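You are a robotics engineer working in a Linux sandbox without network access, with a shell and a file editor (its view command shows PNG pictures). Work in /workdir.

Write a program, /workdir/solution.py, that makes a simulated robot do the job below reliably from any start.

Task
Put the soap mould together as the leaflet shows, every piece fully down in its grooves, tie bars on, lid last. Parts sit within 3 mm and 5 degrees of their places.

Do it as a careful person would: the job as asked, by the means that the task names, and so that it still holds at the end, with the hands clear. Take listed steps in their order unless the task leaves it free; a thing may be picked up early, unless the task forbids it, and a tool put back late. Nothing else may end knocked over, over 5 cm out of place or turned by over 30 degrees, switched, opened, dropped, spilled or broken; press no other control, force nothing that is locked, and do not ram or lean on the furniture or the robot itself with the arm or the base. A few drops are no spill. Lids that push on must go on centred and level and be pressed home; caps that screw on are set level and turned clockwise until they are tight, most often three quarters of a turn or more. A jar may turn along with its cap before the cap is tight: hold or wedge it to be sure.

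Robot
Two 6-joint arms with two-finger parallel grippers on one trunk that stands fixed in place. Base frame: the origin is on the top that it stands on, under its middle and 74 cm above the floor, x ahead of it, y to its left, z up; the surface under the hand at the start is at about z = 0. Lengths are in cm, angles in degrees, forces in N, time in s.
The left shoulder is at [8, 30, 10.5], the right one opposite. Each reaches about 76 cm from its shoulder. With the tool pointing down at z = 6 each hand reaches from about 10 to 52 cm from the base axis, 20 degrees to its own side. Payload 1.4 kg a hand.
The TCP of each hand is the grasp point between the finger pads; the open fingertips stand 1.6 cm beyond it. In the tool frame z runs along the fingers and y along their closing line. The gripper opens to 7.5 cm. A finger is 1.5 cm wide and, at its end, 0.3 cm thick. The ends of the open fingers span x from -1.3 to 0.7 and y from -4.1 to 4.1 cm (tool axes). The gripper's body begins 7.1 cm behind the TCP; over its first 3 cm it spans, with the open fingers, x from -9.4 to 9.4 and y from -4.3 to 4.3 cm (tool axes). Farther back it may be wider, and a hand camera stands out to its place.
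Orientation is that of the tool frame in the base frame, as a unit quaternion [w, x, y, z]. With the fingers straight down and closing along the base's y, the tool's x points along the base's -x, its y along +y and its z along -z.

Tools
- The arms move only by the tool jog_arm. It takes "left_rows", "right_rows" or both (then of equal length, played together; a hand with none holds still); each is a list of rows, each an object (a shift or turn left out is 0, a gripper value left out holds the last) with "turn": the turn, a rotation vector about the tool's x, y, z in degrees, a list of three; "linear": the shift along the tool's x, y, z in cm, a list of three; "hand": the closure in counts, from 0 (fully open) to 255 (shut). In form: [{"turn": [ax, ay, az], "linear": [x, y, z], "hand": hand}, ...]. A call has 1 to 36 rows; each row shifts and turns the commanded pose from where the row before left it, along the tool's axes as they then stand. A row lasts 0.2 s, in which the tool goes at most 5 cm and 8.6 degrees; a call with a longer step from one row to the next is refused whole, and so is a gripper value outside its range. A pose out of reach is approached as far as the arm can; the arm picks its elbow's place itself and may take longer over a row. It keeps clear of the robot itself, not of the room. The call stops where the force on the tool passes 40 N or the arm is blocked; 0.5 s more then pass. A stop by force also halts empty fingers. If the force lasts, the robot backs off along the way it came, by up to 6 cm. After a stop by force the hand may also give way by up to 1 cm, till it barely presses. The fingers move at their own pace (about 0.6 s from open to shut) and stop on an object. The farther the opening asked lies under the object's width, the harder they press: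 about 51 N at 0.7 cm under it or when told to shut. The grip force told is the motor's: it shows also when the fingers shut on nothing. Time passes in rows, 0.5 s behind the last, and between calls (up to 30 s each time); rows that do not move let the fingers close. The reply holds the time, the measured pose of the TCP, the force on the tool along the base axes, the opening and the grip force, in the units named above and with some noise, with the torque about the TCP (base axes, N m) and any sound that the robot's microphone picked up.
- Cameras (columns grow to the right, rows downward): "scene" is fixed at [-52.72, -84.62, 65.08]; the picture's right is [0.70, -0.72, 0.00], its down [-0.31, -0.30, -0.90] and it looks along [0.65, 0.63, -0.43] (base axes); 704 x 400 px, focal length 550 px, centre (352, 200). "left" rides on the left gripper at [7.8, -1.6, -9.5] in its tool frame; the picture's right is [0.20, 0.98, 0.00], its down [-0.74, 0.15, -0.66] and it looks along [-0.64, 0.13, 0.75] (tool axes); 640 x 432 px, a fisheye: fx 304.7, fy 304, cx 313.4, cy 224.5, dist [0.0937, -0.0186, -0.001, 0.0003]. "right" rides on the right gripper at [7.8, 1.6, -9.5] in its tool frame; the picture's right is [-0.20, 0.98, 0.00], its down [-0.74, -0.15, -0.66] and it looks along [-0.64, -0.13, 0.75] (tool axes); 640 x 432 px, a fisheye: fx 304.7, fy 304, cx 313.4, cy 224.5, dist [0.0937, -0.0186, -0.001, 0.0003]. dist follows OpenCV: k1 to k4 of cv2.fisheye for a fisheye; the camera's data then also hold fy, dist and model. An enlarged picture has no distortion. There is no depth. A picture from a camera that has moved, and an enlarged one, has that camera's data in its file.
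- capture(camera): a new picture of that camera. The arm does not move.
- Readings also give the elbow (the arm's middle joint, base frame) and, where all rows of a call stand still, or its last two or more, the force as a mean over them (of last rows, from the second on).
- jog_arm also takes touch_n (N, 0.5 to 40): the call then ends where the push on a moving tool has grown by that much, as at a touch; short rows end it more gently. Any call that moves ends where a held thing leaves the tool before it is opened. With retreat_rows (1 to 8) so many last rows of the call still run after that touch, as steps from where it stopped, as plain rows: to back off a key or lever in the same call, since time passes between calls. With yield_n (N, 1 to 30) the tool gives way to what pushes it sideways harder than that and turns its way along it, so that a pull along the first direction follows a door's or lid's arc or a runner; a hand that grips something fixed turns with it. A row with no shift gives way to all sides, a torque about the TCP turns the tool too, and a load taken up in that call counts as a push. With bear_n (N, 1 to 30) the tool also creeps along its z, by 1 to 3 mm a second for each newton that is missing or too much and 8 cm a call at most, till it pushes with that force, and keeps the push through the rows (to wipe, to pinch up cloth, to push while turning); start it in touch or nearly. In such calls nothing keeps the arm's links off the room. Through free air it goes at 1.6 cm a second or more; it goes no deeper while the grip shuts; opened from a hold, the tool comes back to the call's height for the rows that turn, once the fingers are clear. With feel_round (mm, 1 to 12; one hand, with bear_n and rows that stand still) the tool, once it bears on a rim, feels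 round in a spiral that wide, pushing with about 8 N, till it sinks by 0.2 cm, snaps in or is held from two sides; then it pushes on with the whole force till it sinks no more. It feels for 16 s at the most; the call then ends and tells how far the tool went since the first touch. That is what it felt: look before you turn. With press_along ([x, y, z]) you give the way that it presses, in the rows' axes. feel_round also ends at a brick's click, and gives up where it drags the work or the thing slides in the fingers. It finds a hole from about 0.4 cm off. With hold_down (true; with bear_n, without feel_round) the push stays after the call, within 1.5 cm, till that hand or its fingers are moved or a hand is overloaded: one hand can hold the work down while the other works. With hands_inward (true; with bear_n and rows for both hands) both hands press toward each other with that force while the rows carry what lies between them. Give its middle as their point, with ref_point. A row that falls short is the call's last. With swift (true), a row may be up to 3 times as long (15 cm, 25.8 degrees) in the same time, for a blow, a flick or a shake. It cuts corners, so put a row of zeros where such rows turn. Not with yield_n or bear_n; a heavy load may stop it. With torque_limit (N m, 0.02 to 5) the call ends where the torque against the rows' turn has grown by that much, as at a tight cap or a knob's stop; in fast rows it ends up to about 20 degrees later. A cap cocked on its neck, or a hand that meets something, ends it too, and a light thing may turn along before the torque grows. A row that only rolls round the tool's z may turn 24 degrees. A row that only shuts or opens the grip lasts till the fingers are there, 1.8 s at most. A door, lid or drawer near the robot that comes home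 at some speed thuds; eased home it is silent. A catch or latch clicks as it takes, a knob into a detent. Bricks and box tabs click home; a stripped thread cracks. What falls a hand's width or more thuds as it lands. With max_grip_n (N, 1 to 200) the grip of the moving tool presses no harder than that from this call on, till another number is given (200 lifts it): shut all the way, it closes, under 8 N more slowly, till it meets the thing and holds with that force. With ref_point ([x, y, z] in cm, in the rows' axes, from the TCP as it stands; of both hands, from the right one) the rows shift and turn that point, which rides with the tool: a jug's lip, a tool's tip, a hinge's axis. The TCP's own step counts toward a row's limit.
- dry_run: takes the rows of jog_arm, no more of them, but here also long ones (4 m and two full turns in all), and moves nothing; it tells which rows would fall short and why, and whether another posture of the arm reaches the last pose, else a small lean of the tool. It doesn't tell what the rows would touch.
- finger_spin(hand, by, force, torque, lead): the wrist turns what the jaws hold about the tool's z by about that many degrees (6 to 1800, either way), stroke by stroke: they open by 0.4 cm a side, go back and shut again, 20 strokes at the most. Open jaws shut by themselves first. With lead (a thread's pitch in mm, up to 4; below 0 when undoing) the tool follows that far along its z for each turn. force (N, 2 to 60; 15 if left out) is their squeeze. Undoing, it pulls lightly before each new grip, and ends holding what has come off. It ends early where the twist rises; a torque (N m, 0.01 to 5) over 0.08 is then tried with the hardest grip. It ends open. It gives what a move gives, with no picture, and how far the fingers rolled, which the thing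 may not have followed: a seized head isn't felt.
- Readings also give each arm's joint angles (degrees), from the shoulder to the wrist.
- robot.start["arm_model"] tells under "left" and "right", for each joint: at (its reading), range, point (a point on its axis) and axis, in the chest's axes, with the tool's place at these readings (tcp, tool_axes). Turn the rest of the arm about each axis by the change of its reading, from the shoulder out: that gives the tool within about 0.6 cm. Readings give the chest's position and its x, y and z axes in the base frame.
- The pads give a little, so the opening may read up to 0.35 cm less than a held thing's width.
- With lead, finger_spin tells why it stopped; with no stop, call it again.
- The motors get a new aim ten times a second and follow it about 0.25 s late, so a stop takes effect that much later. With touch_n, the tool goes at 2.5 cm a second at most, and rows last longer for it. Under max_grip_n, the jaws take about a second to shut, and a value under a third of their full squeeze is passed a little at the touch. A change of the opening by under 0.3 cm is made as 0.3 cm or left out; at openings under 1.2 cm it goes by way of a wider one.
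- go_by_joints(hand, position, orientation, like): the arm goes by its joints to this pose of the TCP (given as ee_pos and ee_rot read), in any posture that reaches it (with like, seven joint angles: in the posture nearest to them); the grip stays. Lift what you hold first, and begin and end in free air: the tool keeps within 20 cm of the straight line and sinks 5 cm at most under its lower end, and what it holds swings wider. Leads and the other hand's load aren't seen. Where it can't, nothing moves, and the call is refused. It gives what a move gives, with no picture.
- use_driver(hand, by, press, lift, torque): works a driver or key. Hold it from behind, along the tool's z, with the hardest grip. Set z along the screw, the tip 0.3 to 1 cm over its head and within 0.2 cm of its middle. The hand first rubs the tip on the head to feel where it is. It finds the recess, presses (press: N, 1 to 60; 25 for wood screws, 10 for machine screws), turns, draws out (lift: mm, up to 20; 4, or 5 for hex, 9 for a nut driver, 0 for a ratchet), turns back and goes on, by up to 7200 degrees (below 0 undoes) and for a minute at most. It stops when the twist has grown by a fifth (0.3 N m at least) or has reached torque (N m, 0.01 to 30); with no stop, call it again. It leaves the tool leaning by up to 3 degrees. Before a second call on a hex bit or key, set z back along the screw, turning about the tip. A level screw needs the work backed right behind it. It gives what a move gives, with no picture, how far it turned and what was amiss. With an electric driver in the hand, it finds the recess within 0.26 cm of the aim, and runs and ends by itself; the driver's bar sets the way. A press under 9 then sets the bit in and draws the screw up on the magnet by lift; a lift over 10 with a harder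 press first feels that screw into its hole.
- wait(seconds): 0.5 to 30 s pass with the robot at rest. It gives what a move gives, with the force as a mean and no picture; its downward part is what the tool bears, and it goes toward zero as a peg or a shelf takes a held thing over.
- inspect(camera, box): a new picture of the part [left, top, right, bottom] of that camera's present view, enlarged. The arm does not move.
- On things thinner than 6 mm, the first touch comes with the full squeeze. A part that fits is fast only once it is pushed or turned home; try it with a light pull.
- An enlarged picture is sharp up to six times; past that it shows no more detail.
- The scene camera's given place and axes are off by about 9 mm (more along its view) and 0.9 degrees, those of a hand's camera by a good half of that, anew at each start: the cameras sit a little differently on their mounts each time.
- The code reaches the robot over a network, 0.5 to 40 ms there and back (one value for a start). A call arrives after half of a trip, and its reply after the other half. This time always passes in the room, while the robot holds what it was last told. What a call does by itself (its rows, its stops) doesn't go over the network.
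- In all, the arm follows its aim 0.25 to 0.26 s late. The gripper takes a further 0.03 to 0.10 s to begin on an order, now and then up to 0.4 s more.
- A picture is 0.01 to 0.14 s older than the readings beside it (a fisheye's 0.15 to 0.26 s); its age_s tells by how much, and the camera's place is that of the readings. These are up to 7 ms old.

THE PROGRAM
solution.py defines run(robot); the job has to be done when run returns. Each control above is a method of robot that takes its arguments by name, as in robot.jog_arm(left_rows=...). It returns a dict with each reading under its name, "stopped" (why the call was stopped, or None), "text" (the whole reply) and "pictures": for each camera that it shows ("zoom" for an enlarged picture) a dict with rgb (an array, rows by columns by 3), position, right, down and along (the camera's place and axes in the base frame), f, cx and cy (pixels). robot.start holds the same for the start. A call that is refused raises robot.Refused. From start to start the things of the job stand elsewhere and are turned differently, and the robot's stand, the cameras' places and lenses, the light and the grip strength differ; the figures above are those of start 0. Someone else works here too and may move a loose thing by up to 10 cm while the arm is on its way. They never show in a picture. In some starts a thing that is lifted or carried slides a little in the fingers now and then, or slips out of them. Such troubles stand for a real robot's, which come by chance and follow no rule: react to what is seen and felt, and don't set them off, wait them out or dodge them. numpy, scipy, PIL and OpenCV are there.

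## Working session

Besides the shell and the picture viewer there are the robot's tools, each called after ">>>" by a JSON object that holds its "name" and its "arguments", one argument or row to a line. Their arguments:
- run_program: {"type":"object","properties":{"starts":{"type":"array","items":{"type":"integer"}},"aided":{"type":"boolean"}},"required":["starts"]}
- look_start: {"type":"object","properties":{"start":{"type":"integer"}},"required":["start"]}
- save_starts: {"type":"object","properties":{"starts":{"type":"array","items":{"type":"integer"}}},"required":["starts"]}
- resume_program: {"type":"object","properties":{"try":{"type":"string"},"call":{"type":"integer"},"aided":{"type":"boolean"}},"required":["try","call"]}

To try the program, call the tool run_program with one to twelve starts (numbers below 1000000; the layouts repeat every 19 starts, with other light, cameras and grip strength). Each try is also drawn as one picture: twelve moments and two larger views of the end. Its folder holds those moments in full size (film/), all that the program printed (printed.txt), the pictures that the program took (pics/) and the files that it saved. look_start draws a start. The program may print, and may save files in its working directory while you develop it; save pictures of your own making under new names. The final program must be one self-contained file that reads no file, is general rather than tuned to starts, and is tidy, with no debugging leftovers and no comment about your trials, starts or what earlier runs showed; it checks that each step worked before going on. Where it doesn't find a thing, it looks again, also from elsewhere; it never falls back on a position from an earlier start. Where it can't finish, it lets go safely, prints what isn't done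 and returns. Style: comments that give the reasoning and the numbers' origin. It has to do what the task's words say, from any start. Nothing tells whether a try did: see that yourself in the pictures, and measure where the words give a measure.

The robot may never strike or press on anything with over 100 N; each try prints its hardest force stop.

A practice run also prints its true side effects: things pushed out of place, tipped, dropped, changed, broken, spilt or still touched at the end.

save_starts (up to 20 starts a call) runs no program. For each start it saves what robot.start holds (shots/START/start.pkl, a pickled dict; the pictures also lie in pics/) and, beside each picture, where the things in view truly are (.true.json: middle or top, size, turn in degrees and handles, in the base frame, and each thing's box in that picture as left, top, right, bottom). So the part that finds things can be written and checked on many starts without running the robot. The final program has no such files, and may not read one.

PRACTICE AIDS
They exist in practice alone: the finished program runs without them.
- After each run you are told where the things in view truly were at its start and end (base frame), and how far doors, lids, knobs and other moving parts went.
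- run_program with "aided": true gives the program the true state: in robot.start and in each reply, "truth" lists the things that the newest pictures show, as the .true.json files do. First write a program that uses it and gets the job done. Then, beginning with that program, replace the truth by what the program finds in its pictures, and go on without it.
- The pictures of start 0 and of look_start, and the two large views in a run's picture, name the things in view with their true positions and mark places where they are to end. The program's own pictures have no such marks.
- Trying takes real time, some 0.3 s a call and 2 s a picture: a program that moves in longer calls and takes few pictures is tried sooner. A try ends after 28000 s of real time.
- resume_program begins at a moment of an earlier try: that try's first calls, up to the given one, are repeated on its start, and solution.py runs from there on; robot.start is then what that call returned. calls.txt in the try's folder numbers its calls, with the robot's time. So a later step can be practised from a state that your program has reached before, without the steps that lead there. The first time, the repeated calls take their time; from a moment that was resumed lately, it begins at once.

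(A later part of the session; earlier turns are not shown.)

```bash
cd /workdir; cat src/c_vision.py src/d_world.py
```

```text
# ---------------------------------------------------------------- pictures and their edges

class Picture:
    """One picture with its lens."""

    def __init__(self, data):
        self.f = np.array([data['f'], data.get('fy', data['f'])])
        self.centre = np.array([data['cx'], data['cy']]) - (0.5 if 'dist' in data else 0.1)
        self.bend = np.r_[np.asarray(data['dist'])[::-1], 1.0] if data.get('model') == 'fisheye' else None
        self.rgb = np.ascontiguousarray(data['rgb'])
        self.size = np.array(self.rgb.shape[1::-1])
        self.smooth = cv2.GaussianBlur(self.rgb.astype(np.float32), (0, 0), 0.7)

    def project(self, p):
        """Pixels of points in the camera's frame."""
        if self.bend is None:
            return p[..., :2] / np.maximum(p[..., 2:], 1e-3) * self.f + self.centre
        radius = np.hypot(p[..., 0], p[..., 1]) + 1e-12
        angle = np.arctan2(radius, p[..., 2])
        angle = angle * np.polyval(self.bend, np.minimum(angle, 1.4) ** 2)
        return p[..., :2] * (angle / radius)[..., None] * self.f + self.centre

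    def rays(self, pixels):
        flat = (pixels - self.centre) / self.f
        if self.bend is None:
            return unit(np.concatenate([flat, np.ones_like(flat[..., :1])], -1))
        radius = angle = np.linalg.norm(flat, axis=-1, keepdims=True) + 1e-12
        for _ in range(6):
            angle = radius / np.polyval(self.bend, angle ** 2)
        return np.concatenate([flat / radius * np.sin(angle), np.cos(angle)], -1)

    def shows(self, pixels, border=4):
        inside = ((pixels > border) & (pixels < self.size - 1 - border)).all(-1)
        if self.bend is not None:  # the fisheye's corners are black beyond this radius
            inside &= np.linalg.norm(pixels - self.centre, axis=-1) < 345 - border
        return inside

    def colours(self, pixels):
        return cv2.remap(self.smooth, pixels.astype(np.float32), None, cv2.INTER_LINEAR,
                         borderMode=cv2.BORDER_REPLICATE)


# Brightness, and two hues that count more: shadows change the first and hardly the others.
CONTRAST = np.array([[1 / 3, 1 / 3, 1 / 3], [1.5, -1.5, 0], [0, 1.5, -1.5]])
PLANES = 1000  # more than any shape has; a surface's label is its thing's number times this, plus its plane


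def trace(things, poses, eye, rays):
    """What rays from the eye meet first: distance, the surface's label (0: table, -1: lump) and colour."""
    reach = np.where(rays[:, 2] < -1e-6, -eye[2] / np.minimum(rays[:, 2], -1e-6), 1e4)
    label, tone = np.zeros(len(rays), int), np.tile(np.log(PAINT['table']), (len(rays), 1))
    for k, (thing, where) in enumerate(zip(things, poses)):
        shape, R = thing.shape, where[:3, :3]
        t, piece, face = shape.cast((eye - where[:3, 3]) @ R, rays @ R)
        hit = t < reach
        piece, face = piece[hit], face[hit]
        reach[hit], tone[hit] = t[hit], shape.tones[piece, face]
        label[hit] = np.where(piece < shape.solid, (k + 1) * PLANES + shape.planes[piece, face], -1)
    return reach, label, tone


class Edges:
    """Points on the edges that a picture should show, with the evidence for an edge at each pixel
    along their normals. Things that are not traced only hide others."""

    def __init__(self, picture, camera, things, poses, traced, reach, spacing):
        self.picture, self.reach = picture, reach
        rows = np.vstack([np.zeros((0, 8))] + [self.outline(thing.shape, k, inv(camera) @ poses[k], spacing)
                                               for k, thing in enumerate(things) if thing in traced])
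        self.owner, self.edge, self.local = rows[:, 0].astype(int), rows[:, 1].astype(int), rows[:, 2:5]
        self.lengthwise = np.abs(rows[:, 5]) > 0.7
        seen, turned = self.in_camera(camera, poses)
        self.pixel = picture.project(seen)
        tangent = unit(picture.project(seen + 0.01 * np.einsum('nij,nj->ni', turned, rows[:, 5:])) - self.pixel)
        self.normal = tangent[:, ::-1] * [1, -1]

        # Keep edges that nothing hides and that have a plain surface on either hand:
        # a neighbour within 2.5 pixels would pull the measurement aside.
        probes = self.pixel + np.array([-2.5, -0.4, 0.4, 2.5])[:, None, None] * self.normal
        rays = np.vstack([picture.rays(probes).reshape(-1, 3), unit(seen)]) @ camera[:3, :3].T
        far, label, tone = (a.reshape(5, len(seen), *a.shape[1:]) for a in trace(things, poses, camera[:3, 3], rays))
        rounding = 2 * np.array([t.shape.bevel for t in things])[self.owner] + 0.12
        self.glare = np.array([t.shape.glare for t in things])[self.owner]
        self.step = (tone[3] - tone[0]) @ CONTRAST.T
        keep = far[4] > np.linalg.norm(seen, axis=1) - rounding
        keep &= (label[:4] >= 0).all(0) & (label[0] != label[3]) & (np.linalg.norm(self.step, axis=1) > 0.15)
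        keep &= ((label[1:3] == label[0]) | (label[1:3] == label[3])).all(0)
        for name in ('owner', 'edge', 'local', 'lengthwise', 'pixel', 'normal', 'glare', 'step'):
            setattr(self, name, getattr(self, name)[keep])
        self.measure()

    def outline(self, shape, index, in_camera, spacing):
        """Edge points of one thing, evenly spaced in the picture."""
        sight = inv(in_camera)[:3, 3] - shape.points
        front1, front2 = (sight * shape.face1).sum(1) > 0, (sight * shape.face2).sum(1) > 0
        k = np.flatnonzero(front1 | front2)
        seen = apply(in_camera, shape.points[k])
        pixel = self.picture.project(seen)
        inside = self.picture.shows(pixel) & (seen[:, 2] > 1)
        k, pixel = k[inside], pixel[inside]
        # Short edges get their points closer together, as they alone tell where a thin part ends.
        steps = np.linalg.norm(np.diff(pixel, axis=0, prepend=pixel[:1]), axis=1)
        steps = np.minimum(steps * np.where(shape.short[k], 3, 1), spacing)
        k = k[np.diff(np.cumsum(steps) // spacing, prepend=0) > 0]
        # Edges are rounded: an outline lies where the line of sight grazes the rounding.
        corner = shape.face1[k] + shape.face2[k]
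        graze = unit(np.cross(sight[k], shape.along[k]))
        graze *= np.sign((graze * corner).sum(1, keepdims=True))
        out = np.where((front1 & front2)[k, None], unit(corner), graze)
        return np.c_[np.full(len(k), index), shape.edge[k], shape.points[k] + shape.bevel * (out - corner), shape.along[k]]

    def measure(self):
        """Scores each place along the normals by how well the colours change the expected way."""
        count, reach = len(self.pixel), self.reach
        self.score, self.peaks = np.zeros((count, 2 * reach + 1)), np.full((count, 2 * reach + 1), np.inf)
        if not count:
            return
        across = np.arange(-reach - 2, reach + 3)[:, None] * self.normal[:, None]
        tangent = (self.normal[:, ::-1] * [1, -1])[:, None]
        strip = np.mean([self.picture.colours(self.pixel[:, None] + across + s * tangent) for s in (-1.5, 0, 1.5)], 0)
        level = cv2.blur(strip, (5, 1)) + 8.0
        slope = strip[:, 2:] - strip[:, :-2]
        change = (slope / level[:, 1:-1]) @ CONTRAST.T
        size = np.linalg.norm(change, axis=2) + 1e-9
        expected = unit(self.step + np.array([-1, 1])[:, None, None] * self.glare[:, None] * (1, 0, 0))
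        agreement = (change * expected[:, :, None]).sum(3).max(0) / size
        strength = size * np.clip(agreement + 0.3, 0, 1)
        self.score = (strength ** 2 / (strength ** 2 + 0.12 ** 2))[:, 1:-1]
        # The edge's place is where the plain (not the relative) change peaks: that has no bias to the dark.
        plain_size = np.linalg.norm((slope / level.mean(1, keepdims=True)) @ CONTRAST.T, axis=2)
        before, here, after = plain_size[:, :-2], plain_size[:, 1:-1], plain_size[:, 2:]
        peak = (here > before) & (here >= after) & (self.score > 0.15)
        fraction = 0.5 * (after - before) / np.maximum(2 * here - before - after, 1e-9)
        # Blur spreads light into the dark: an edge shows 0.22 pixels aside for each factor e of contrast.
        light = np.log(strip.mean(2) + 5.0)
        bleed = 0.22 * (light[:, :-4] - light[:, 4:])
        self.peaks = np.where(peak, np.arange(-reach, reach + 1) + fraction - bleed, np.inf)

    def in_camera(self, camera, poses):
        """The points in the camera's frame, and the rotations of their things into it."""
        T = (inv(camera) @ np.array(poses))[self.owner]
        return np.einsum('nij,nj->ni', T[:, :3, :3], self.local) + T[:, :3, 3], T[:, :3, :3]

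    def offsets(self, camera, poses):
        """How far the points have moved along their normals, and the slope of that by the twists
        of the camera and of each thing."""
        seen, turned = self.in_camera(camera, poses)
        pixel = self.picture.project(seen)
        slope = np.stack([((self.picture.project(seen + 1e-4 * e) - pixel) * self.normal).sum(1)
                          for e in np.eye(3)], 1) / 1e-4
        by_twist = np.zeros((len(seen), len(poses) + 1, 6))
        by_twist[:, 0] = -np.c_[slope, np.cross(seen, slope)]
        own = np.einsum('ni,nij->nj', slope, turned)
        by_twist[np.arange(len(seen)), self.owner + 1] = np.c_[own, np.cross(self.local, own)]
        return ((pixel - self.pixel) * self.normal).sum(1), by_twist.reshape(len(seen), 6 * len(poses) + 6)

    def match(self, moved, width):
        """Distance to the likeliest edge near each point, and that match's weight."""
        miss = self.peaks - moved[:, None]
        weight = self.score * np.maximum(0, 1 - (miss / width) ** 2) ** 2
        best, n = weight.argmax(1), np.arange(len(moved))
        return np.where(weight[n, best] > 0, miss[n, best], 0), weight[n, best]


# ---------------------------------------------------------------- what is known of the scene
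# The arms truly lie degrees away from their readings, while the grooves leave half a millimetre.
# So one Kalman filter holds the errors of the arms and cameras together with the poses of all
# things, and every picture improves all of them.

class World:
    def __init__(self):
        self.state, self.cover, self.things = np.zeros(0), np.zeros((0, 0)), []

    def reserve(self, doubt):
        """Adds unknown numbers with these standard deviations, and tells where they stand."""
        self.state = np.r_[self.state, np.zeros(len(doubt))]
        self.cover = block_diag(self.cover, np.diag(np.square(doubt)))
        return slice(len(self.state) - len(doubt), len(self.state))

    def loosen(self, at, doubt, keep=1.0):
        """Keeps this share of what is known of some numbers, and adds new doubt."""
        self.state[at] *= keep
        self.cover[at] *= keep
        self.cover[:, at] *= keep
        self.cover[at, at] += np.diag(np.square(doubt))

    def known(self):
        return [thing for thing in self.things if thing.known]

    def room(self, points, apart=()):
        """The least distance of these points from the things, but for the hands and those named."""
        return min([thing.shape.distance(apply(inv(thing.pose), points)).min() for thing in self.known()
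                    if thing.paint != 'grip' and thing not in apart], default=np.inf)


class Thing:
    """A shape that lies on the table (parent None) or rides on a hand or on another thing."""

    def __init__(self, world, name, shape=None, paint=None):
        self.world, self.name, self.shape, self.paint = world, name, shape, paint
        self.at, self.parent, self.rest = world.reserve(np.zeros(6)), None, None
        if shape is not None:
            world.things.append(self)

    def put(self, parent, local, doubt):
        """Starts afresh from this pose on the parent; doubt is in the thing's own axes."""
        self.parent, self.rest = parent, local
        self.world.loosen(self.at, doubt, keep=0)

    def loosen(self, doubt):
        self.world.loosen(self.at, doubt)

    def forget(self):
        self.put(None, None, np.zeros(6))

    @property
    def known(self):
        return self.rest is not None and (not isinstance(self.parent, Thing) or self.parent.known)

    def family(self):
        """This thing and those that ride on it."""
        return [thing for thing in self.world.things if thing is self or thing.parent is self]

    @property
    def local(self):
        return self.rest @ from_twist(self.world.state[self.at])

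    @property
    def pose(self):
        return self.local if self.parent is None else self.parent.pose @ self.local

    def slope(self):
        """How the pose's twist depends on the filter's numbers."""
        slope = np.zeros((6, len(self.world.state)))
        if self.parent is not None:
            slope = carry(inv(self.local)) @ self.parent.slope()
        slope[:, self.at] += np.eye(6)
        return slope


class Fit:
    """Changes the world's numbers till the edges of the traced things lie on those in the pictures,
    all of which one camera took from one place. It has to end with accept or with undo."""

    def __init__(self, world, camera, pictures, traced):
        self.world, self.camera, self.pictures, self.traced = world, camera, pictures, traced
        self.things, self.before = world.known(), world.state.copy()
        # The free directions, scaled so that each has a doubt of one.
        slope = np.vstack([camera.slope()] + [t.slope() * (t in traced) for t in self.things])
        sizes, axes = np.linalg.eigh(slope @ world.cover @ slope.T)
        sizes, axes = np.sqrt(sizes[sizes > 1e-10]), axes[:, sizes > 1e-10]
        self.to_twists, self.to_state = axes * sizes, world.cover @ slope.T @ axes / sizes
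        self.step = np.zeros(len(sizes))

    def move(self, step):
        self.step = self.step + step
        self.world.state = self.before + self.to_state @ self.step

    def poses(self):
        return self.camera.pose, [thing.pose for thing in self.things]

    def search(self, scale=1.0, pixels=40.0, tries=1500):
        """A wide search in the first picture: poses are drawn from the doubts (scaled, and limited
        to so many pixels each), and again round the best, while the evidence is blurred less and less."""
        camera, poses = self.poses()
        reach = 60
        edges = Edges(self.pictures[0], camera, self.things, poses, self.traced, reach, 12.0)
        if len(edges.pixel) < 10:
            return self
        slope = edges.offsets(camera, poses)[1] @ self.to_twists
        _, sizes, axes = np.linalg.svd(slope / np.sqrt(len(slope)), full_matrices=False)
        scale = np.minimum(scale, pixels / np.maximum(sizes[:9], 1e-9))
        widest = np.linalg.norm(scale * sizes[:9])
        if widest < 1.5:  # the refining reaches that far by itself
            return self
        axes = axes[:9]
        slope, start = slope @ axes.T, axes @ self.step
        random, rows = np.random.default_rng(0), np.arange(len(slope))[:, None]
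        mean, cover = np.zeros(len(axes)), np.diag(scale ** 2)
        for blur in np.geomspace(np.clip(widest / 2.5, 1.5, 10), 1.0, 8):
            offsets = np.arange(-int(2.5 * blur), int(2.5 * blur) + 1)
            padded = np.pad(edges.score, ((0, 0), (len(offsets) // 2 + 1,) * 2))
            score = np.max([padded[:, i:i + 2 * reach + 3] * np.exp(-0.5 * (o / blur) ** 2)
                            for i, o in enumerate(offsets)], 0)
            steps = mean + random.standard_normal((tries, len(mean))) @ np.linalg.cholesky(cover).T
            at = np.clip(np.rint(slope @ steps.T) + reach + 1, 0, 2 * reach + 2).astype(int)
            total = 60 * score[rows, at].mean(0) - 0.1 * np.square((steps + start) / scale).sum(1)
            best = steps[np.argsort(-total)[:tries // 20]]
            mean, cover = best.mean(0), 0.8 * np.cov(best.T) + 0.2 * cover
        self.move(mean @ axes)
        return self

    def refine(self, widths=(6.0, 3.0, 1.8)):
        """Gauss-Newton steps towards the nearest edges; far ones lose their say as the width shrinks."""
        zooms = [np.sqrt(p.f[0] / self.pictures[0].f[0]) for p in self.pictures]
        for width in widths:
            camera, poses = self.poses()
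            self.edges = [Edges(p, camera, self.things, poses, self.traced, int(width * z + 3), 6.0 * z)
                          for p, z in zip(self.pictures, zooms)]
            for _ in range(4):
                camera, poses = self.poses()
                self.information, pull, self.found = np.eye(len(self.step)), -self.step, []
                for edges, zoom in zip(self.edges, zooms):
                    moved, slope = edges.offsets(camera, poses)
                    slope = slope @ self.to_twists
                    miss, weight = edges.match(moved, width * zoom)
                    self.found.append((miss, weight))
                    # Points on one edge share its error, so a long edge counts less than its length.
                    _, group, sizes = np.unique(edges.owner * PLANES + edges.edge, return_inverse=True,
                                                return_counts=True)
                    weight = weight / (1 + sizes[group] / 8) / (0.2 * width * zoom) ** 2
                    self.information += slope.T @ (weight[:, None] * slope)
                    pull = pull + slope.T @ (weight * miss)
                self.move(np.linalg.solve(self.information, pull))
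        return self

    def hits(self, things):
        """For these things' expected edge points: whether each was found, and whether its edge runs lengthwise."""
        wanted = [k for k, thing in enumerate(self.things) if not things or thing in things]
        return np.hstack([np.array([weight > 0.12, edges.lengthwise])[:, np.isin(edges.owner, wanted)]
                          for edges, (_, weight) in zip(self.edges, self.found)])

    def support(self, *things):
        """The share of these things' expected edge points that was found, and how many were expected."""
        found = self.hits(things)[0]
        return found.sum() / max(len(found), 1), len(found)

    def belief(self, thing):
        """A thing's support, of which chance gives about 0.1; with few points it tends to 0.5. A loose
        thing that was moved along itself keeps its lengthwise edges, so its others are judged apart."""
        found, lengthwise = self.hits([thing])
        groups = (lengthwise, ~lengthwise) if thing.parent is None else (lengthwise | True,)
        return min((found[group].sum() + 2) / (group.sum() + 4) for group in groups)

    def confirms(self, thing):
        """Whether the pictures show enough of a thing where it is thought to be."""
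        return self.support(thing)[1] >= 15 and self.belief(thing) >= 0.38

    def accept(self):
        gain = np.eye(len(self.step)) - np.linalg.inv(self.information)
        cover = self.world.cover - self.to_state @ gain @ self.to_state.T
        self.world.cover = (cover + cover.T) / 2

    def undo(self):
        self.world.state = self.before.copy()
```

```bash
cd /workdir; cat src/e_hand.py src/f_find.py
```

```text
# ---------------------------------------------------------------- the arms

JOINTS = [0, 1, 3, 4, 5, 6]  # of the seven readings the third never moves
BACKLASH = np.array([0.11, 0.035, 0.01, 0.01, 0.04, 0.035]) * DEG  # how far a moving link trails its reading
FRICTION = np.array([0.2, 0.5, 0.42, 0.27, 0.32, 0.32]) * DEG + BACKLASH  # and how far its command
FULL_OPENING = 7.5
# Sizes of the arm's errors: the joints' zeros, their sag for each N m, the seat of the whole arm,
# and a slack of the tool that changes from move to move.
SLACK = spread(0.07, 0.07, 0.07, 0.17, 0.17, 0.17)
ARM_DOUBT = np.r_[np.full(6, 1.8 * DEG), np.array([0.1, 0.15, 0.15, 0.7, 0.7, 0.5]) * DEG,
                  spread(0.7, 0.4, 0.4, 0.5, 0.9, 0.5), SLACK]
FINGERS, PALM = (finger_shape(-1), finger_shape(1)), palm_shape()
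BODY = np.array([(x, y, -7.1) for x in np.linspace(-9.4, 9.4, 11) for y in np.linspace(-4.3, 4.3, 5)])


class Trouble(Exception):
    """A step did not come out as it should."""


def aimed(lean):
    """A tool that points down and leans ahead along x, with its camera behind it."""
    return turn(y=180 - lean)


def read_pose(position, quaternion):
    w, vector = quaternion[0], np.array(quaternion[1:], float)
    return pose(rot(2 * np.arctan2(np.linalg.norm(vector), w) * unit(vector)), position)


def camera_pose(data):
    return pose(nearest_rotation(np.array([data['right'], data['down'], data['along']]).T), data['position'])


class Hand:
    """One arm. Its poses are true ones: the readings with the learned errors added."""

    def __init__(self, world, robot, side):
        self.world, self.robot, self.side = world, robot, side
        model, chest = robot.start['arm_model'][side], np.array(robot.start['chest position'])
        self.home, self.points = np.array(model['at'])[JOINTS] * DEG, np.array(model['point'])[JOINTS] + chest
        self.axes, self.limits = unit(np.array(model['axis'])[JOINTS]), np.array(model['range'])[JOINTS].T * DEG
        self.home_tool = pose(nearest_rotation(np.array(model['tool_axes']).T), model['tcp'] + chest)
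        self.foot = shift(*self.points[0])
        self.at = world.reserve(ARM_DOUBT)
        self.slack = slice(self.at.stop - 6, self.at.stop)

        self.reading = read_pose(robot.start[side + '_ee_pos'], robot.start[side + '_ee_rot'])
        self.command, self.joints = self.reading, self.home
        self.bias = np.zeros(6)
        self.held, self.width, self.gripped = None, 0.0, None  # a part, and its width and pose when it was taken
        self.camera = Thing(world, side + ' camera')
        self.camera.put(self, inv(self.reading) @ camera_pose(robot.start['pictures'][side]),
                        spread(0.35, 0.35, 0.8, 0.5, 0.5, 0.5))
        self.fingers = [Thing(world, side + ' finger', shape, 'grip') for shape in FINGERS]
        self.palm = Thing(world, side + ' palm', PALM, 'grip')
        self.palm.put(self, np.eye(4), np.zeros(6))
        self.read(robot.start)

    # ---- geometry

    def chain(self, joints):
        """The tool's pose at these joint angles, and the joints' axes and points."""
        R, p, axes, points = np.eye(3), np.zeros(3), [], []
        for axis, point, angle in zip(self.axes, self.points, joints - self.home):
            axes.append(R @ axis)
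            points.append(R @ point + p)
            R = R @ rot(axis * angle)
            p = points[-1] - R @ point
        return pose(R, p) @ self.home_tool, np.array(axes), np.array(points)

    def loads(self, joints):
        """The torques of the arm's weight (N m), from rough masses of its links."""
        tool, axes, points = self.chain(joints)
        middles = np.array([points[0], points[1:3].mean(0), points[2:4].mean(0), points[3], points[4],
                            apply(tool, (-3.5, 0, -9))])
        weights = np.array([0, 13, 10, 4.5, 4, 7])[:, None] * -UP / 100
        return np.array([np.cross(middles[j:] - points[j], weights[j:]).sum(0) @ axes[j] for j in range(6)])

    def inverse(self, goal, joints, limits):
        """Joint angles for a pose of the bare model, and by how much they miss it (cm; 3 degrees count as one)."""
        scale = np.array([1, 1, 1, 20, 20, 20])
        for _ in range(40):
            tool, axes, points = self.chain(joints)
            miss = scale * np.r_[goal[:3, 3] - tool[:3, 3], rotvec(goal[:3, :3] @ tool[:3, :3].T)]
            slope = scale[:, None] * np.c_[np.cross(axes, tool[:3, 3] - points), axes].T
            pinned = np.where(joints <= limits[0], miss @ slope < 0, (joints >= limits[1]) & (miss @ slope > 0))
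            slope[:, pinned] = 0
            step = np.linalg.solve(slope.T @ slope + 0.1 * np.eye(6), miss @ slope)
            joints = np.clip(joints + step / max(1, np.abs(step).max() / 0.4), *limits)
            if np.abs(step).max() < 1e-4:
                break
        return joints, np.linalg.norm(miss)

    def errors(self):
        zeros, sag, seat, slack = self.world.state[self.at].reshape(4, 6)
        return zeros, sag, self.foot @ from_twist(seat) @ inv(self.foot), from_twist(slack)

    def true_pose(self, joints):
        zeros, sag, seat, slack = self.errors()
        return seat @ self.chain(joints + zeros + sag * self.load)[0] @ slack

    @property
    def pose(self):
        return self.true_pose(self.joints)

    def slope(self):
        zeros, sag = self.errors()[:2]
        tool, axes, points = self.chain(self.joints + zeros + sag * self.load)
        by_joint = np.c_[np.cross(axes, tool[:3, 3] - points) @ tool[:3, :3], axes @ tool[:3, :3]].T
        slope = np.zeros((6, len(self.world.state)))
        slope[:, self.at] = np.c_[by_joint, by_joint * self.load, carry(inv(tool) @ self.foot), np.eye(6)]
        return slope

    def solve(self, goal, near=None, margin=0.7):
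        """The joint readings that bring the tool to a true pose, and by how much they miss it."""
        zeros, sag, seat, slack = self.errors()
        if near is None:
            out = goal[:3, 3] - self.points[0]
            bearing = np.arctan2(out[1], out[0])
            near = np.r_[bearing, self.home[1:5], np.clip(wrap(bearing / DEG - heading(goal) + 180), -110, 110) * DEG]
        limits = self.limits + np.array([[margin], [-margin]]) * DEG
        for _ in range(2):
            error = zeros + sag * self.loads(near)
            joints, miss = self.inverse(inv(seat) @ goal @ inv(slack), near + error, limits + error)
            near = joints - error
        return near, miss

    def reaches(self, *poses, margin=3.0):
        return all(self.solve(goal, margin=margin)[1] < 0.05 for goal in poses)

    def room(self, tool, opening, apart=()):
        """The least distance of the hand in this pose from the table and from things."""
        fingers = [shape.points[::6] + (0, sign * opening / 2, 0) for sign, shape in zip((-1, 1), FINGERS)]
        points = apply(tool, np.vstack([BODY, *fingers]))
        return min(points[:, 2].min(), self.world.room(points, apart))

    # ---- readings

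    def place(self, reading):
        """Takes in a new reading of the tool. The farther it has moved, the less of its slack is known."""
        distance, angle = gap(self.reading, reading)
        keep = np.exp(-0.005 - distance / 20 - angle / 40)
        self.world.loosen(self.slack, SLACK * np.sqrt(1 - keep ** 2), keep)
        self.reading, self.motors = reading, self.inverse(reading, self.motors, self.limits + [[-1], [1]])[0]
        self.joints = np.clip(self.joints, self.motors - BACKLASH, self.motors + BACKLASH)
        self.load = self.loads(self.joints)

    def read(self, reply):
        self.motors = np.array(reply[self.side + '_joint angles'])[JOINTS] * DEG
        self.place(read_pose(reply[self.side + '_ee_pos'], reply[self.side + '_ee_rot']))
        self.opening, self.squeeze = reply[self.side + '_width'], reply[self.side + '_finger_force']
        self.force = np.array(reply[self.side + '_wrist_force'])
        for sign, finger in zip((-1, 1), self.fingers):
            finger.put(self, shift(y=sign * self.opening / 2), spread(0.02, 0.02, 0.02, 0, 0, 0))

    def capture(self):
        data = self.robot.capture(camera=self.side)['pictures'][self.side]
        self.place(camera_pose(data) @ inv(self.camera.rest))
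        return Picture(data)

    def enlarge(self, picture, spot, size):
        """An enlarged picture of size cm round a point, or None if the camera doesn't show that."""
        seen = apply(inv(self.camera.pose), spot)
        pixel = picture.project(seen)
        if seen[2] < 1 or not picture.shows(pixel, 15):
            return None
        half = np.clip(picture.f[0] * size / 2 / np.linalg.norm(seen), 50, 110)
        middle = np.clip(pixel, half, picture.size - half)
        box = [int(v) for v in np.r_[middle - half, middle + half]]
        return Picture(self.robot.inspect(camera=self.side, box=box)['pictures']['zoom'])

    def look(self, *spots, size=8.0, picture=None):
        """Improves the world from a new picture, and from enlarged ones round spots (thing, point).
        Returns the fit; things that are not where they were thought to be have no say in it."""
        pictures = [picture or self.capture()]
        traced = [thing for thing in self.world.known() if thing.paint != 'grip']
        fit = self.agree(pictures, traced)
        closer = [p for p in (self.enlarge(pictures[0], apply(spot[0].pose, spot[1]), size) for spot in spots) if p]
        if closer and fit.traced:
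            fit.pictures = pictures + closer
            fit.refine((3.0, 1.8))
        fit.accept()
        return fit

    def agree(self, pictures, traced):
        """The fit of as many of these things as agree with the pictures."""
        while True:
            fit = Fit(self.world, self.camera, pictures, traced).search().refine()
            if fit.support()[0] < 0.6 and traced:
                first = fit.support()[0], fit.step
                fit.move(-fit.step)
                if fit.search(2.5).refine().support()[0] < first[0]:
                    fit.move(first[1] - fit.step)
                    fit.refine((3.0, 1.8))
            wrong = [thing for thing in traced if fit.belief(thing) < 0.3]
            if not wrong:
                return fit
            fit.undo()
            traced = [thing for thing in traced if thing not in wrong]

    # ---- motion

    def lead(self):
        """How far each joint's command lies ahead of the joint."""
        return self.inverse(self.command, self.joints, self.limits + [[-1], [1]])[0] - self.joints - self.bias

    def play(self, path, opening=None, rest=1, **options):
        """Moves through joint readings, a row each. A joint's command leads by its friction,
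        so that the tool keeps to the path where joints start or turn back."""
        rows, joints, lead = [], self.joints, self.lead()
        for wanted in path:
            lead, joints = np.clip(lead + 4 * (wanted - joints), -FRICTION, FRICTION), wanted
            rows.append(self.chain(np.clip(joints + lead + self.bias, *self.limits))[0])
        return self.send(rows, opening, rest, **options)

    def send(self, commands, opening=None, rest=1, **options):
        """Sends commanded poses as rows. Returns why the arm stopped early, or None."""
        rows = []
        for command in commands:
            distance, angle = gap(self.command, command)
            count = int(max(distance / 4.8, angle / 8.3)) + 1  # a row's limits are 5 cm and 8.6 degrees
            for between in [blend(self.command, command, (k + 1) / count) for k in range(count)]:
                step = to_twist(inv(self.command) @ between)
                rows.append({'linear': step[:3].tolist(), 'turn': (step[3:] / DEG).tolist()})
                self.command = between
        rows += [{} for _ in range(rest)]
        if opening is not None:
            rows[0]['hand'] = int(round(255 * (1 - opening / FULL_OPENING)))
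        for first in range(0, len(rows), 36):
            reply = self.robot.jog_arm(**{self.side + '_rows': rows[first:first + 36]}, **options)
            self.read(reply)
            if reply['stopped']:
                self.command = self.reading
                return reply['stopped']

    def course(self, poses, pace, start=None):
        """Joint readings along straight lines through true poses, at pace cm a row."""
        path, last = [self.joints], self.pose if start is None else start
        for goal in poses:
            distance, angle = gap(last, goal)
            count = int(max(distance / pace, angle / (2 * pace))) + 1
            for k in range(count):
                path.append(self.solve(blend(last, goal, (k + 1) / count), path[-1])[0])
            last = goal
        return path[1:]

    def line(self, *poses, pace=2.0, **options):
        return self.play(self.course(poses, pace), **options)

    def swing(self, goal, pace=3.0, **options):
        """Goes a long way: evenly in the joints, which keeps within their ranges, but with an
        even change of height and lean."""
        start, end = self.pose, self.solve(goal)[0]
        distance, angle = gap(start, goal)
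        count = int(max(distance / pace, angle / (2 * pace), np.abs(end - self.joints).max() / DEG / 8)) + 1
        path = []
        for share in np.arange(1, count + 1) / count:
            joints = self.joints + share * (end - self.joints)
            between = upright(self.true_pose(joints)) @ blend(inv(upright(start)) @ start, inv(upright(goal)) @ goal, share)
            path.append(self.solve(between, joints)[0])
        travel = np.abs(end - self.joints)
        stopped = self.play(path, **options)
        if not stopped:
            self.bias += 0.3 * (end - self.joints) * (travel > 3 * DEG)
        return stopped

    def settle(self, goal, good, tries=6):
        """Nudges the joints till good() holds. A stuck joint breaks loose with a jump of some tenths
        of a degree, so a nudge may overshoot, and only repeating them gets close."""
        for _ in range(tries):
            if good():
                return True
            error = self.solve(goal, self.joints)[0] - self.joints
            lead, way = self.lead(), np.sign(error)
            lead = np.where(np.abs(error) > 0.07 * DEG, way * np.maximum(FRICTION, way * lead) + error, lead)
            self.send([self.chain(self.joints + self.bias + lead)[0]])
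        return good()

    def relax(self):
        """Stops pushing against whatever the hand has met."""
        self.send([self.chain(self.joints + self.bias)[0]])

    def grip(self, opening, **options):
        self.send([], opening, rest=5, **options)


# ---------------------------------------------------------------- finding things
# A thing is first sought by its colour and outline in a plan of the table. The edge fit then
# has to confirm the find, which also rules out the drawings on the leaflet.

CELL = 0.5
PLAN = np.dstack(np.meshgrid(np.arange(2, 68, CELL), np.arange(-64, 66, CELL)))


def ramp(value, low, high):
    return np.clip((value - low) / (high - low), 0, 1)


def evidence(tones, paint):
    """From -1 to 1: how much log colours, taken relative to the grey fingers, speak for a paint.
    Each ramp lies about half way between that paint and its nearest rival in PAINT."""
    red, green, blue = np.moveaxis(tones, -1, 0)
    is_red = ramp(red - 2 * green + blue, 0.22, 0.42)
    is_wood = ramp(red - blue, 0.29, 0.39) * (1 - is_red)
    is_white = ramp(green, 0.4, 0.6) * (1 - ramp(np.abs(red - blue), 0.08, 0.14))
    if paint == 'blue':  # what lies on a board doesn't speak against it
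        return 2 * ramp(blue - red, 0.12, 0.28) - 1 + np.maximum(is_red + is_wood, is_white)
    return 2 * {'red': is_red, 'white': is_white}.get(paint, is_wood) - 1


class Plan:
    """A picture's evidence for a paint, leaving out what known things explain or hide."""

    def __init__(self, world, picture, camera, paint):
        self.picture, self.camera, self.stride = picture, camera, 3
        pixels = np.dstack(np.meshgrid(*[np.arange(0.0, n, self.stride) for n in picture.size]))
        rays, things = picture.rays(pixels.reshape(-1, 2)) @ camera[:3, :3].T, world.known()
        reach, label, expected = trace(things, [thing.pose for thing in things], camera[:3, 3], rays)
        met = camera[:3, 3] + reach[:, None] * rays
        tones = np.log(picture.colours(pixels).reshape(-1, 3) + 2)
        grey = np.log(PAINT['grip'])
        fingers = (label > 0) & (expected == grey).all(1)  # they tell the camera's colour cast
        values = evidence(tones - np.median(tones[fingers], 0), paint) * (evidence(expected - grey, paint) < 0.5)
        self.values = values.reshape(pixels.shape[:2]).astype(np.float32)
        self.cover = cv2.dilate(met[:, 2].reshape(pixels.shape[:2]).astype(np.float32), np.ones((3, 3)))

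    def level(self, height):
        """The evidence on a level plane; 0 where the picture tells nothing."""
        seen = apply(inv(self.camera), np.dstack([PLAN, np.full(PLAN.shape[:2], height)]))
        pixels = self.picture.project(seen)
        values, cover = (cv2.remap(a, (pixels / self.stride).astype(np.float32), None, cv2.INTER_LINEAR)
                         for a in (self.values, self.cover))
        return values * (self.picture.shows(pixels) & (cover < height + 2) & (np.linalg.norm(seen, axis=2) < 60))

    def rectangles(self, size, height, count=6):
        """The best places for a rectangle that is painted inside and not round about."""
        level, rim = self.level(height), np.clip(min(size) / 4, 1.0, 2.5)
        half = int(np.hypot(*(size / 2 + rim)) / CELL) + 1
        cells = CELL * np.dstack(np.meshgrid(*[np.arange(-half, half + 1)] * 2))
        angles, scores = np.arange(-90.0, 90.0, 4.0), []
        for angle in angles:
            outside = (np.abs(cells @ turn(z=angle)[:2, :2]) - size / 2).max(2)
            inner = ramp(-outside, -CELL / 2, CELL / 2)
            ring = ramp(-outside, -rim - CELL / 2, -rim + CELL / 2) - inner
            kernel = inner / inner.sum() - 0.5 * ring / ring.sum()
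            scores.append(cv2.filter2D(level, -1, kernel, borderType=cv2.BORDER_CONSTANT))
        scores, places = np.array(scores), []
        while len(places) < count and scores.max() > 0.15:
            k, row, column = np.unravel_index(scores.argmax(), scores.shape)
            places.append(shift(*PLAN[row, column]) @ turn(z=angles[k]))
            near = np.linalg.norm(PLAN - PLAN[row, column], axis=2) < rim + 1
            scores[(np.abs(wrap(angles - angles[k], 180)) < 20)[:, None, None] & near] = -1
        return places


def discover(hand, picture, thing, lies, loose):
    """Seeks a thing in a picture, in each of the ways that it may lie (turns of its own axes).
    A loose one may rest on the table or on a board, or slant between them."""
    world = hand.world
    thing.forget()
    plan = Plan(world, picture, hand.camera.pose, thing.paint)
    doubt = spread(1.0, 1.0, 0.8 if loose else 0.02, 4 if loose else 0.1, 4 if loose else 0.1, 3)

    def attempt(place, lie):
        thing.put(None, place, np.abs(carry(inv(lie))) @ doubt)
        return Fit(world, hand.camera, [picture], thing.family()).search(pixels=10).refine()

    finds = []
    for lie in lies:
        low, high = np.sort(apply(lie, thing.shape.body), 0)
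        lie = shift(*-(low + high)[:2] / 2, -low[2] + (BOARD_TOP / 2 if loose else 0)) @ lie
        for place in plan.rectangles((high - low)[:2], lie[2, 3] + (low[2] + 3 * high[2]) / 4):
            fit = attempt(place @ lie, pose(lie[:3, :3]))
            share, count = fit.support(*thing.family())
            finds.append((count * (share - 0.55) - 0.3 * fit.step @ fit.step, share, place @ lie, pose(lie[:3, :3])))
            fit.undo()
    merit, share, place, lie = max(finds, key=lambda find: find[0], default=(0, 0, None, None))
    if merit < 0.5 * np.ptp(thing.shape.body, axis=0).sum() or share < 0.65:
        thing.forget()
        return False
    attempt(place, lie).accept()
    return True
```

```bash
cd /workdir; cat src/g_seat.py
```

```text
# ---------------------------------------------------------------- putting a held part into its place
# The arm is too soft to slide a part that it presses on, and a blocked part must not be forced.
# So a part is lined up by eye just above its place and lowered lightly. If it doesn't sink, it
# is lifted and tried again a little aside. A slant lets one corner go in before the other.

ASIDE = (0.0, 0.07, -0.07, 0.0, 0.14, -0.14, 0.04, -0.04, 0.21, -0.21)  # steps under the 1 mm of play


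class Seating:
    """Poses are the held part's in the frame of its seat, both turned so that x points away from
    the camera: the part has a far end at +x and a near end at -x."""

    def __init__(self, job, hand, seat, half):
        self.job, self.hand, self.part, self.seat = job, hand, hand.held, seat
        self.flip = turn(z=180 * (self.part.local[0, 0] > 0))
        self.far, self.near = np.array([half, 0, 0]), np.array([-half, 0, 0])
        self.in_view = True  # whether the pictures show enough of the part to tell a slip

    def now(self):
        return inv(self.seat()) @ self.part.pose @ self.flip

    def at(self, end):
        return apply(self.now(), end)

    def tool(self, target):
        return self.seat() @ target @ self.flip @ inv(self.part.local)

    def slanted(self, end, x, z, slant, far_y=0.0, near_y=0.0):
        """The pose with this end moved by x and z, the far end sloping down, and the ends moved aside."""
        aside = shift(y=(far_y + near_y) / 2) @ turn(z=(far_y - near_y) / (2 * self.far[0]) / DEG)
        return aside @ shift(end[0] + x, 0, z) @ turn(y=slant) @ shift(-end[0])

    def move(self, *targets, pace):
        self.job.go(self.hand, *map(self.tool, targets), pace=pace)

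    def look(self, *ends):
        self.job.look_at_mould(self.hand, *[(self.part, apply(self.flip, end)) for end in ends], slips=self.in_view)

    def align(self, target, far_limits, near_limits, ends):
        """Nudges till a picture shows both ends within their limits of the target, or for a while."""
        def good():
            return all((np.abs(self.at(end) - apply(target, end)) < limits).all()
                       for end, limits in ((self.far, far_limits), (self.near, near_limits)))
        for _ in range(4):
            self.look(*ends)
            if good():
                return
            self.hand.settle(self.tool(target), good)

    def feed(self, trials, end, sunk, far_limits, near_limits, ends):
        """Tries pairs of poses, above and below the entry, till this end sinks under a height."""
        for above, below in trials:
            self.move(above, pace=0.6)
            self.align(above, far_limits, near_limits, ends)
            self.move(below, pace=0.2)
            self.look()
            if self.at(end)[2] < sunk:
                return
        raise Trouble(f'the {self.part.name} would not go in')

    def down(self):
        """Lowers a part that has entered. It is led 3 mm too far, which the soft arm turns into a few newtons."""
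        for wiggle in (0.0, 1.0, -1.0):
            self.move(shift(z=-0.3) @ turn(y=wiggle), pace=0.4)
            self.look()
            if max(self.at(self.far)[2], self.at(self.near)[2]) < 0.3:
                return
            self.move(shift(z=0.3) @ self.now(), pace=0.3)


def seat_side(seating):
    """The far corner goes into the groove short of its end. Sliding it up to that end brings the
    near corner over the groove, and the walls guide the lower edge as it comes level."""
    s, rim = seating, BASE_SIZE[2] - GROOVE_FLOOR
    s.job.fly(s.hand, s.tool(s.slanted(s.far, -0.8, rim + 4, 4)))
    s.look()
    s.feed([(s.slanted(s.far, -0.8, rim + 0.7, 4, y, y), s.slanted(s.far, -0.8, 0.2, 4, y, y)) for y in ASIDE],
           s.far, rim - 0.5, (0.4, 0.035, 0.3), (0.4, 0.15, 0.6), [])
    for push in (0.3, 0.6, 0.9):
        s.move(s.slanted(s.far, push, 0.2, 4), s.slanted(s.far, push, 0.1, 1), s.slanted(s.far, 0.1, -0.2, 0), pace=0.2)
        s.look()
        if s.at(s.near)[2] < rim - 0.5:
            return
        s.move(s.slanted(s.far, 0.0, 0.0, 4), pace=0.4)
    raise Trouble('the side would not go into its groove')


def seat_plate(seating):
    """The far corner goes into its slot first. The loose far side then leans away by up to 5 mm,
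    which leaves the near corner a wide way in, 3 mm short of its slot's bottom."""
    s, rim = seating, MOULD_TOP - BASE_SIZE[2]
    s.job.fly(s.hand, s.tool(shift(z=rim + 3)))
    s.look()
    s.feed([(s.slanted(s.far, -0.3, rim + 0.55, 10, y, y), s.slanted(s.far, -0.3, rim - 1.0, 10, y, y)) for y in ASIDE],
           s.far, rim - 0.35, (0.2, 0.03, 0.25), (0.3, 0.06, 0.5), [s.far, s.near])
    far_y, s.in_view = np.clip(s.at(s.far)[1], -0.1, 0.1), False
    s.feed([(s.slanted(s.near, 0.25, rim + 0.5, 10, far_y, y), s.slanted(s.near, 0.25, rim - 1.0, 6, far_y, y))
            for y in ASIDE], s.near, rim - 0.35, (0.5, 0.15, 0.5), (0.17, 0.03, 0.25), [s.near])
    s.move(s.slanted(s.near, 0.1, rim - 2.2, 0), pace=0.3)


def seat_tie(seating):
    """The pins' chamfers catch a hole from 2 mm off, so the bar goes onto both at once."""
    s, rim = seating, PIN_TOP - SIDE_SIZE[2]
    s.job.fly(s.hand, s.tool(shift(z=rim + 3)))
    s.look()
    offsets = [(0, 0), (0, 0), (0.2, 0), (-0.2, 0), (0, 0.2), (0, -0.2), (0, 0), (0.35, 0), (-0.35, 0)]
    s.feed([(shift(x, y, rim + 0.5), shift(x, y, rim - 1.2)) for x, y in offsets],
           np.zeros(3), rim - 0.6, (0.08, 0.06, 0.25), (0.08, 0.06, 0.25), [s.near])


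def seat_lid(seating):
    """The tie bars leave the lid 3 mm at each end; below them it is lined up once more."""
    s, rim = seating, TIE_SIZE[2]
    s.job.fly(s.hand, s.tool(shift(z=rim + 3)))
    s.look()
    s.feed([(shift(z=rim + 0.6), shift(z=0.5))] * 4, np.zeros(3), rim - 0.6, (0.12, 0.15, 0.4), (0.12, 0.15, 0.4), [])
    s.align(shift(z=0.45), (0.08, 0.1, 0.3), (0.08, 0.1, 0.3), [])
```

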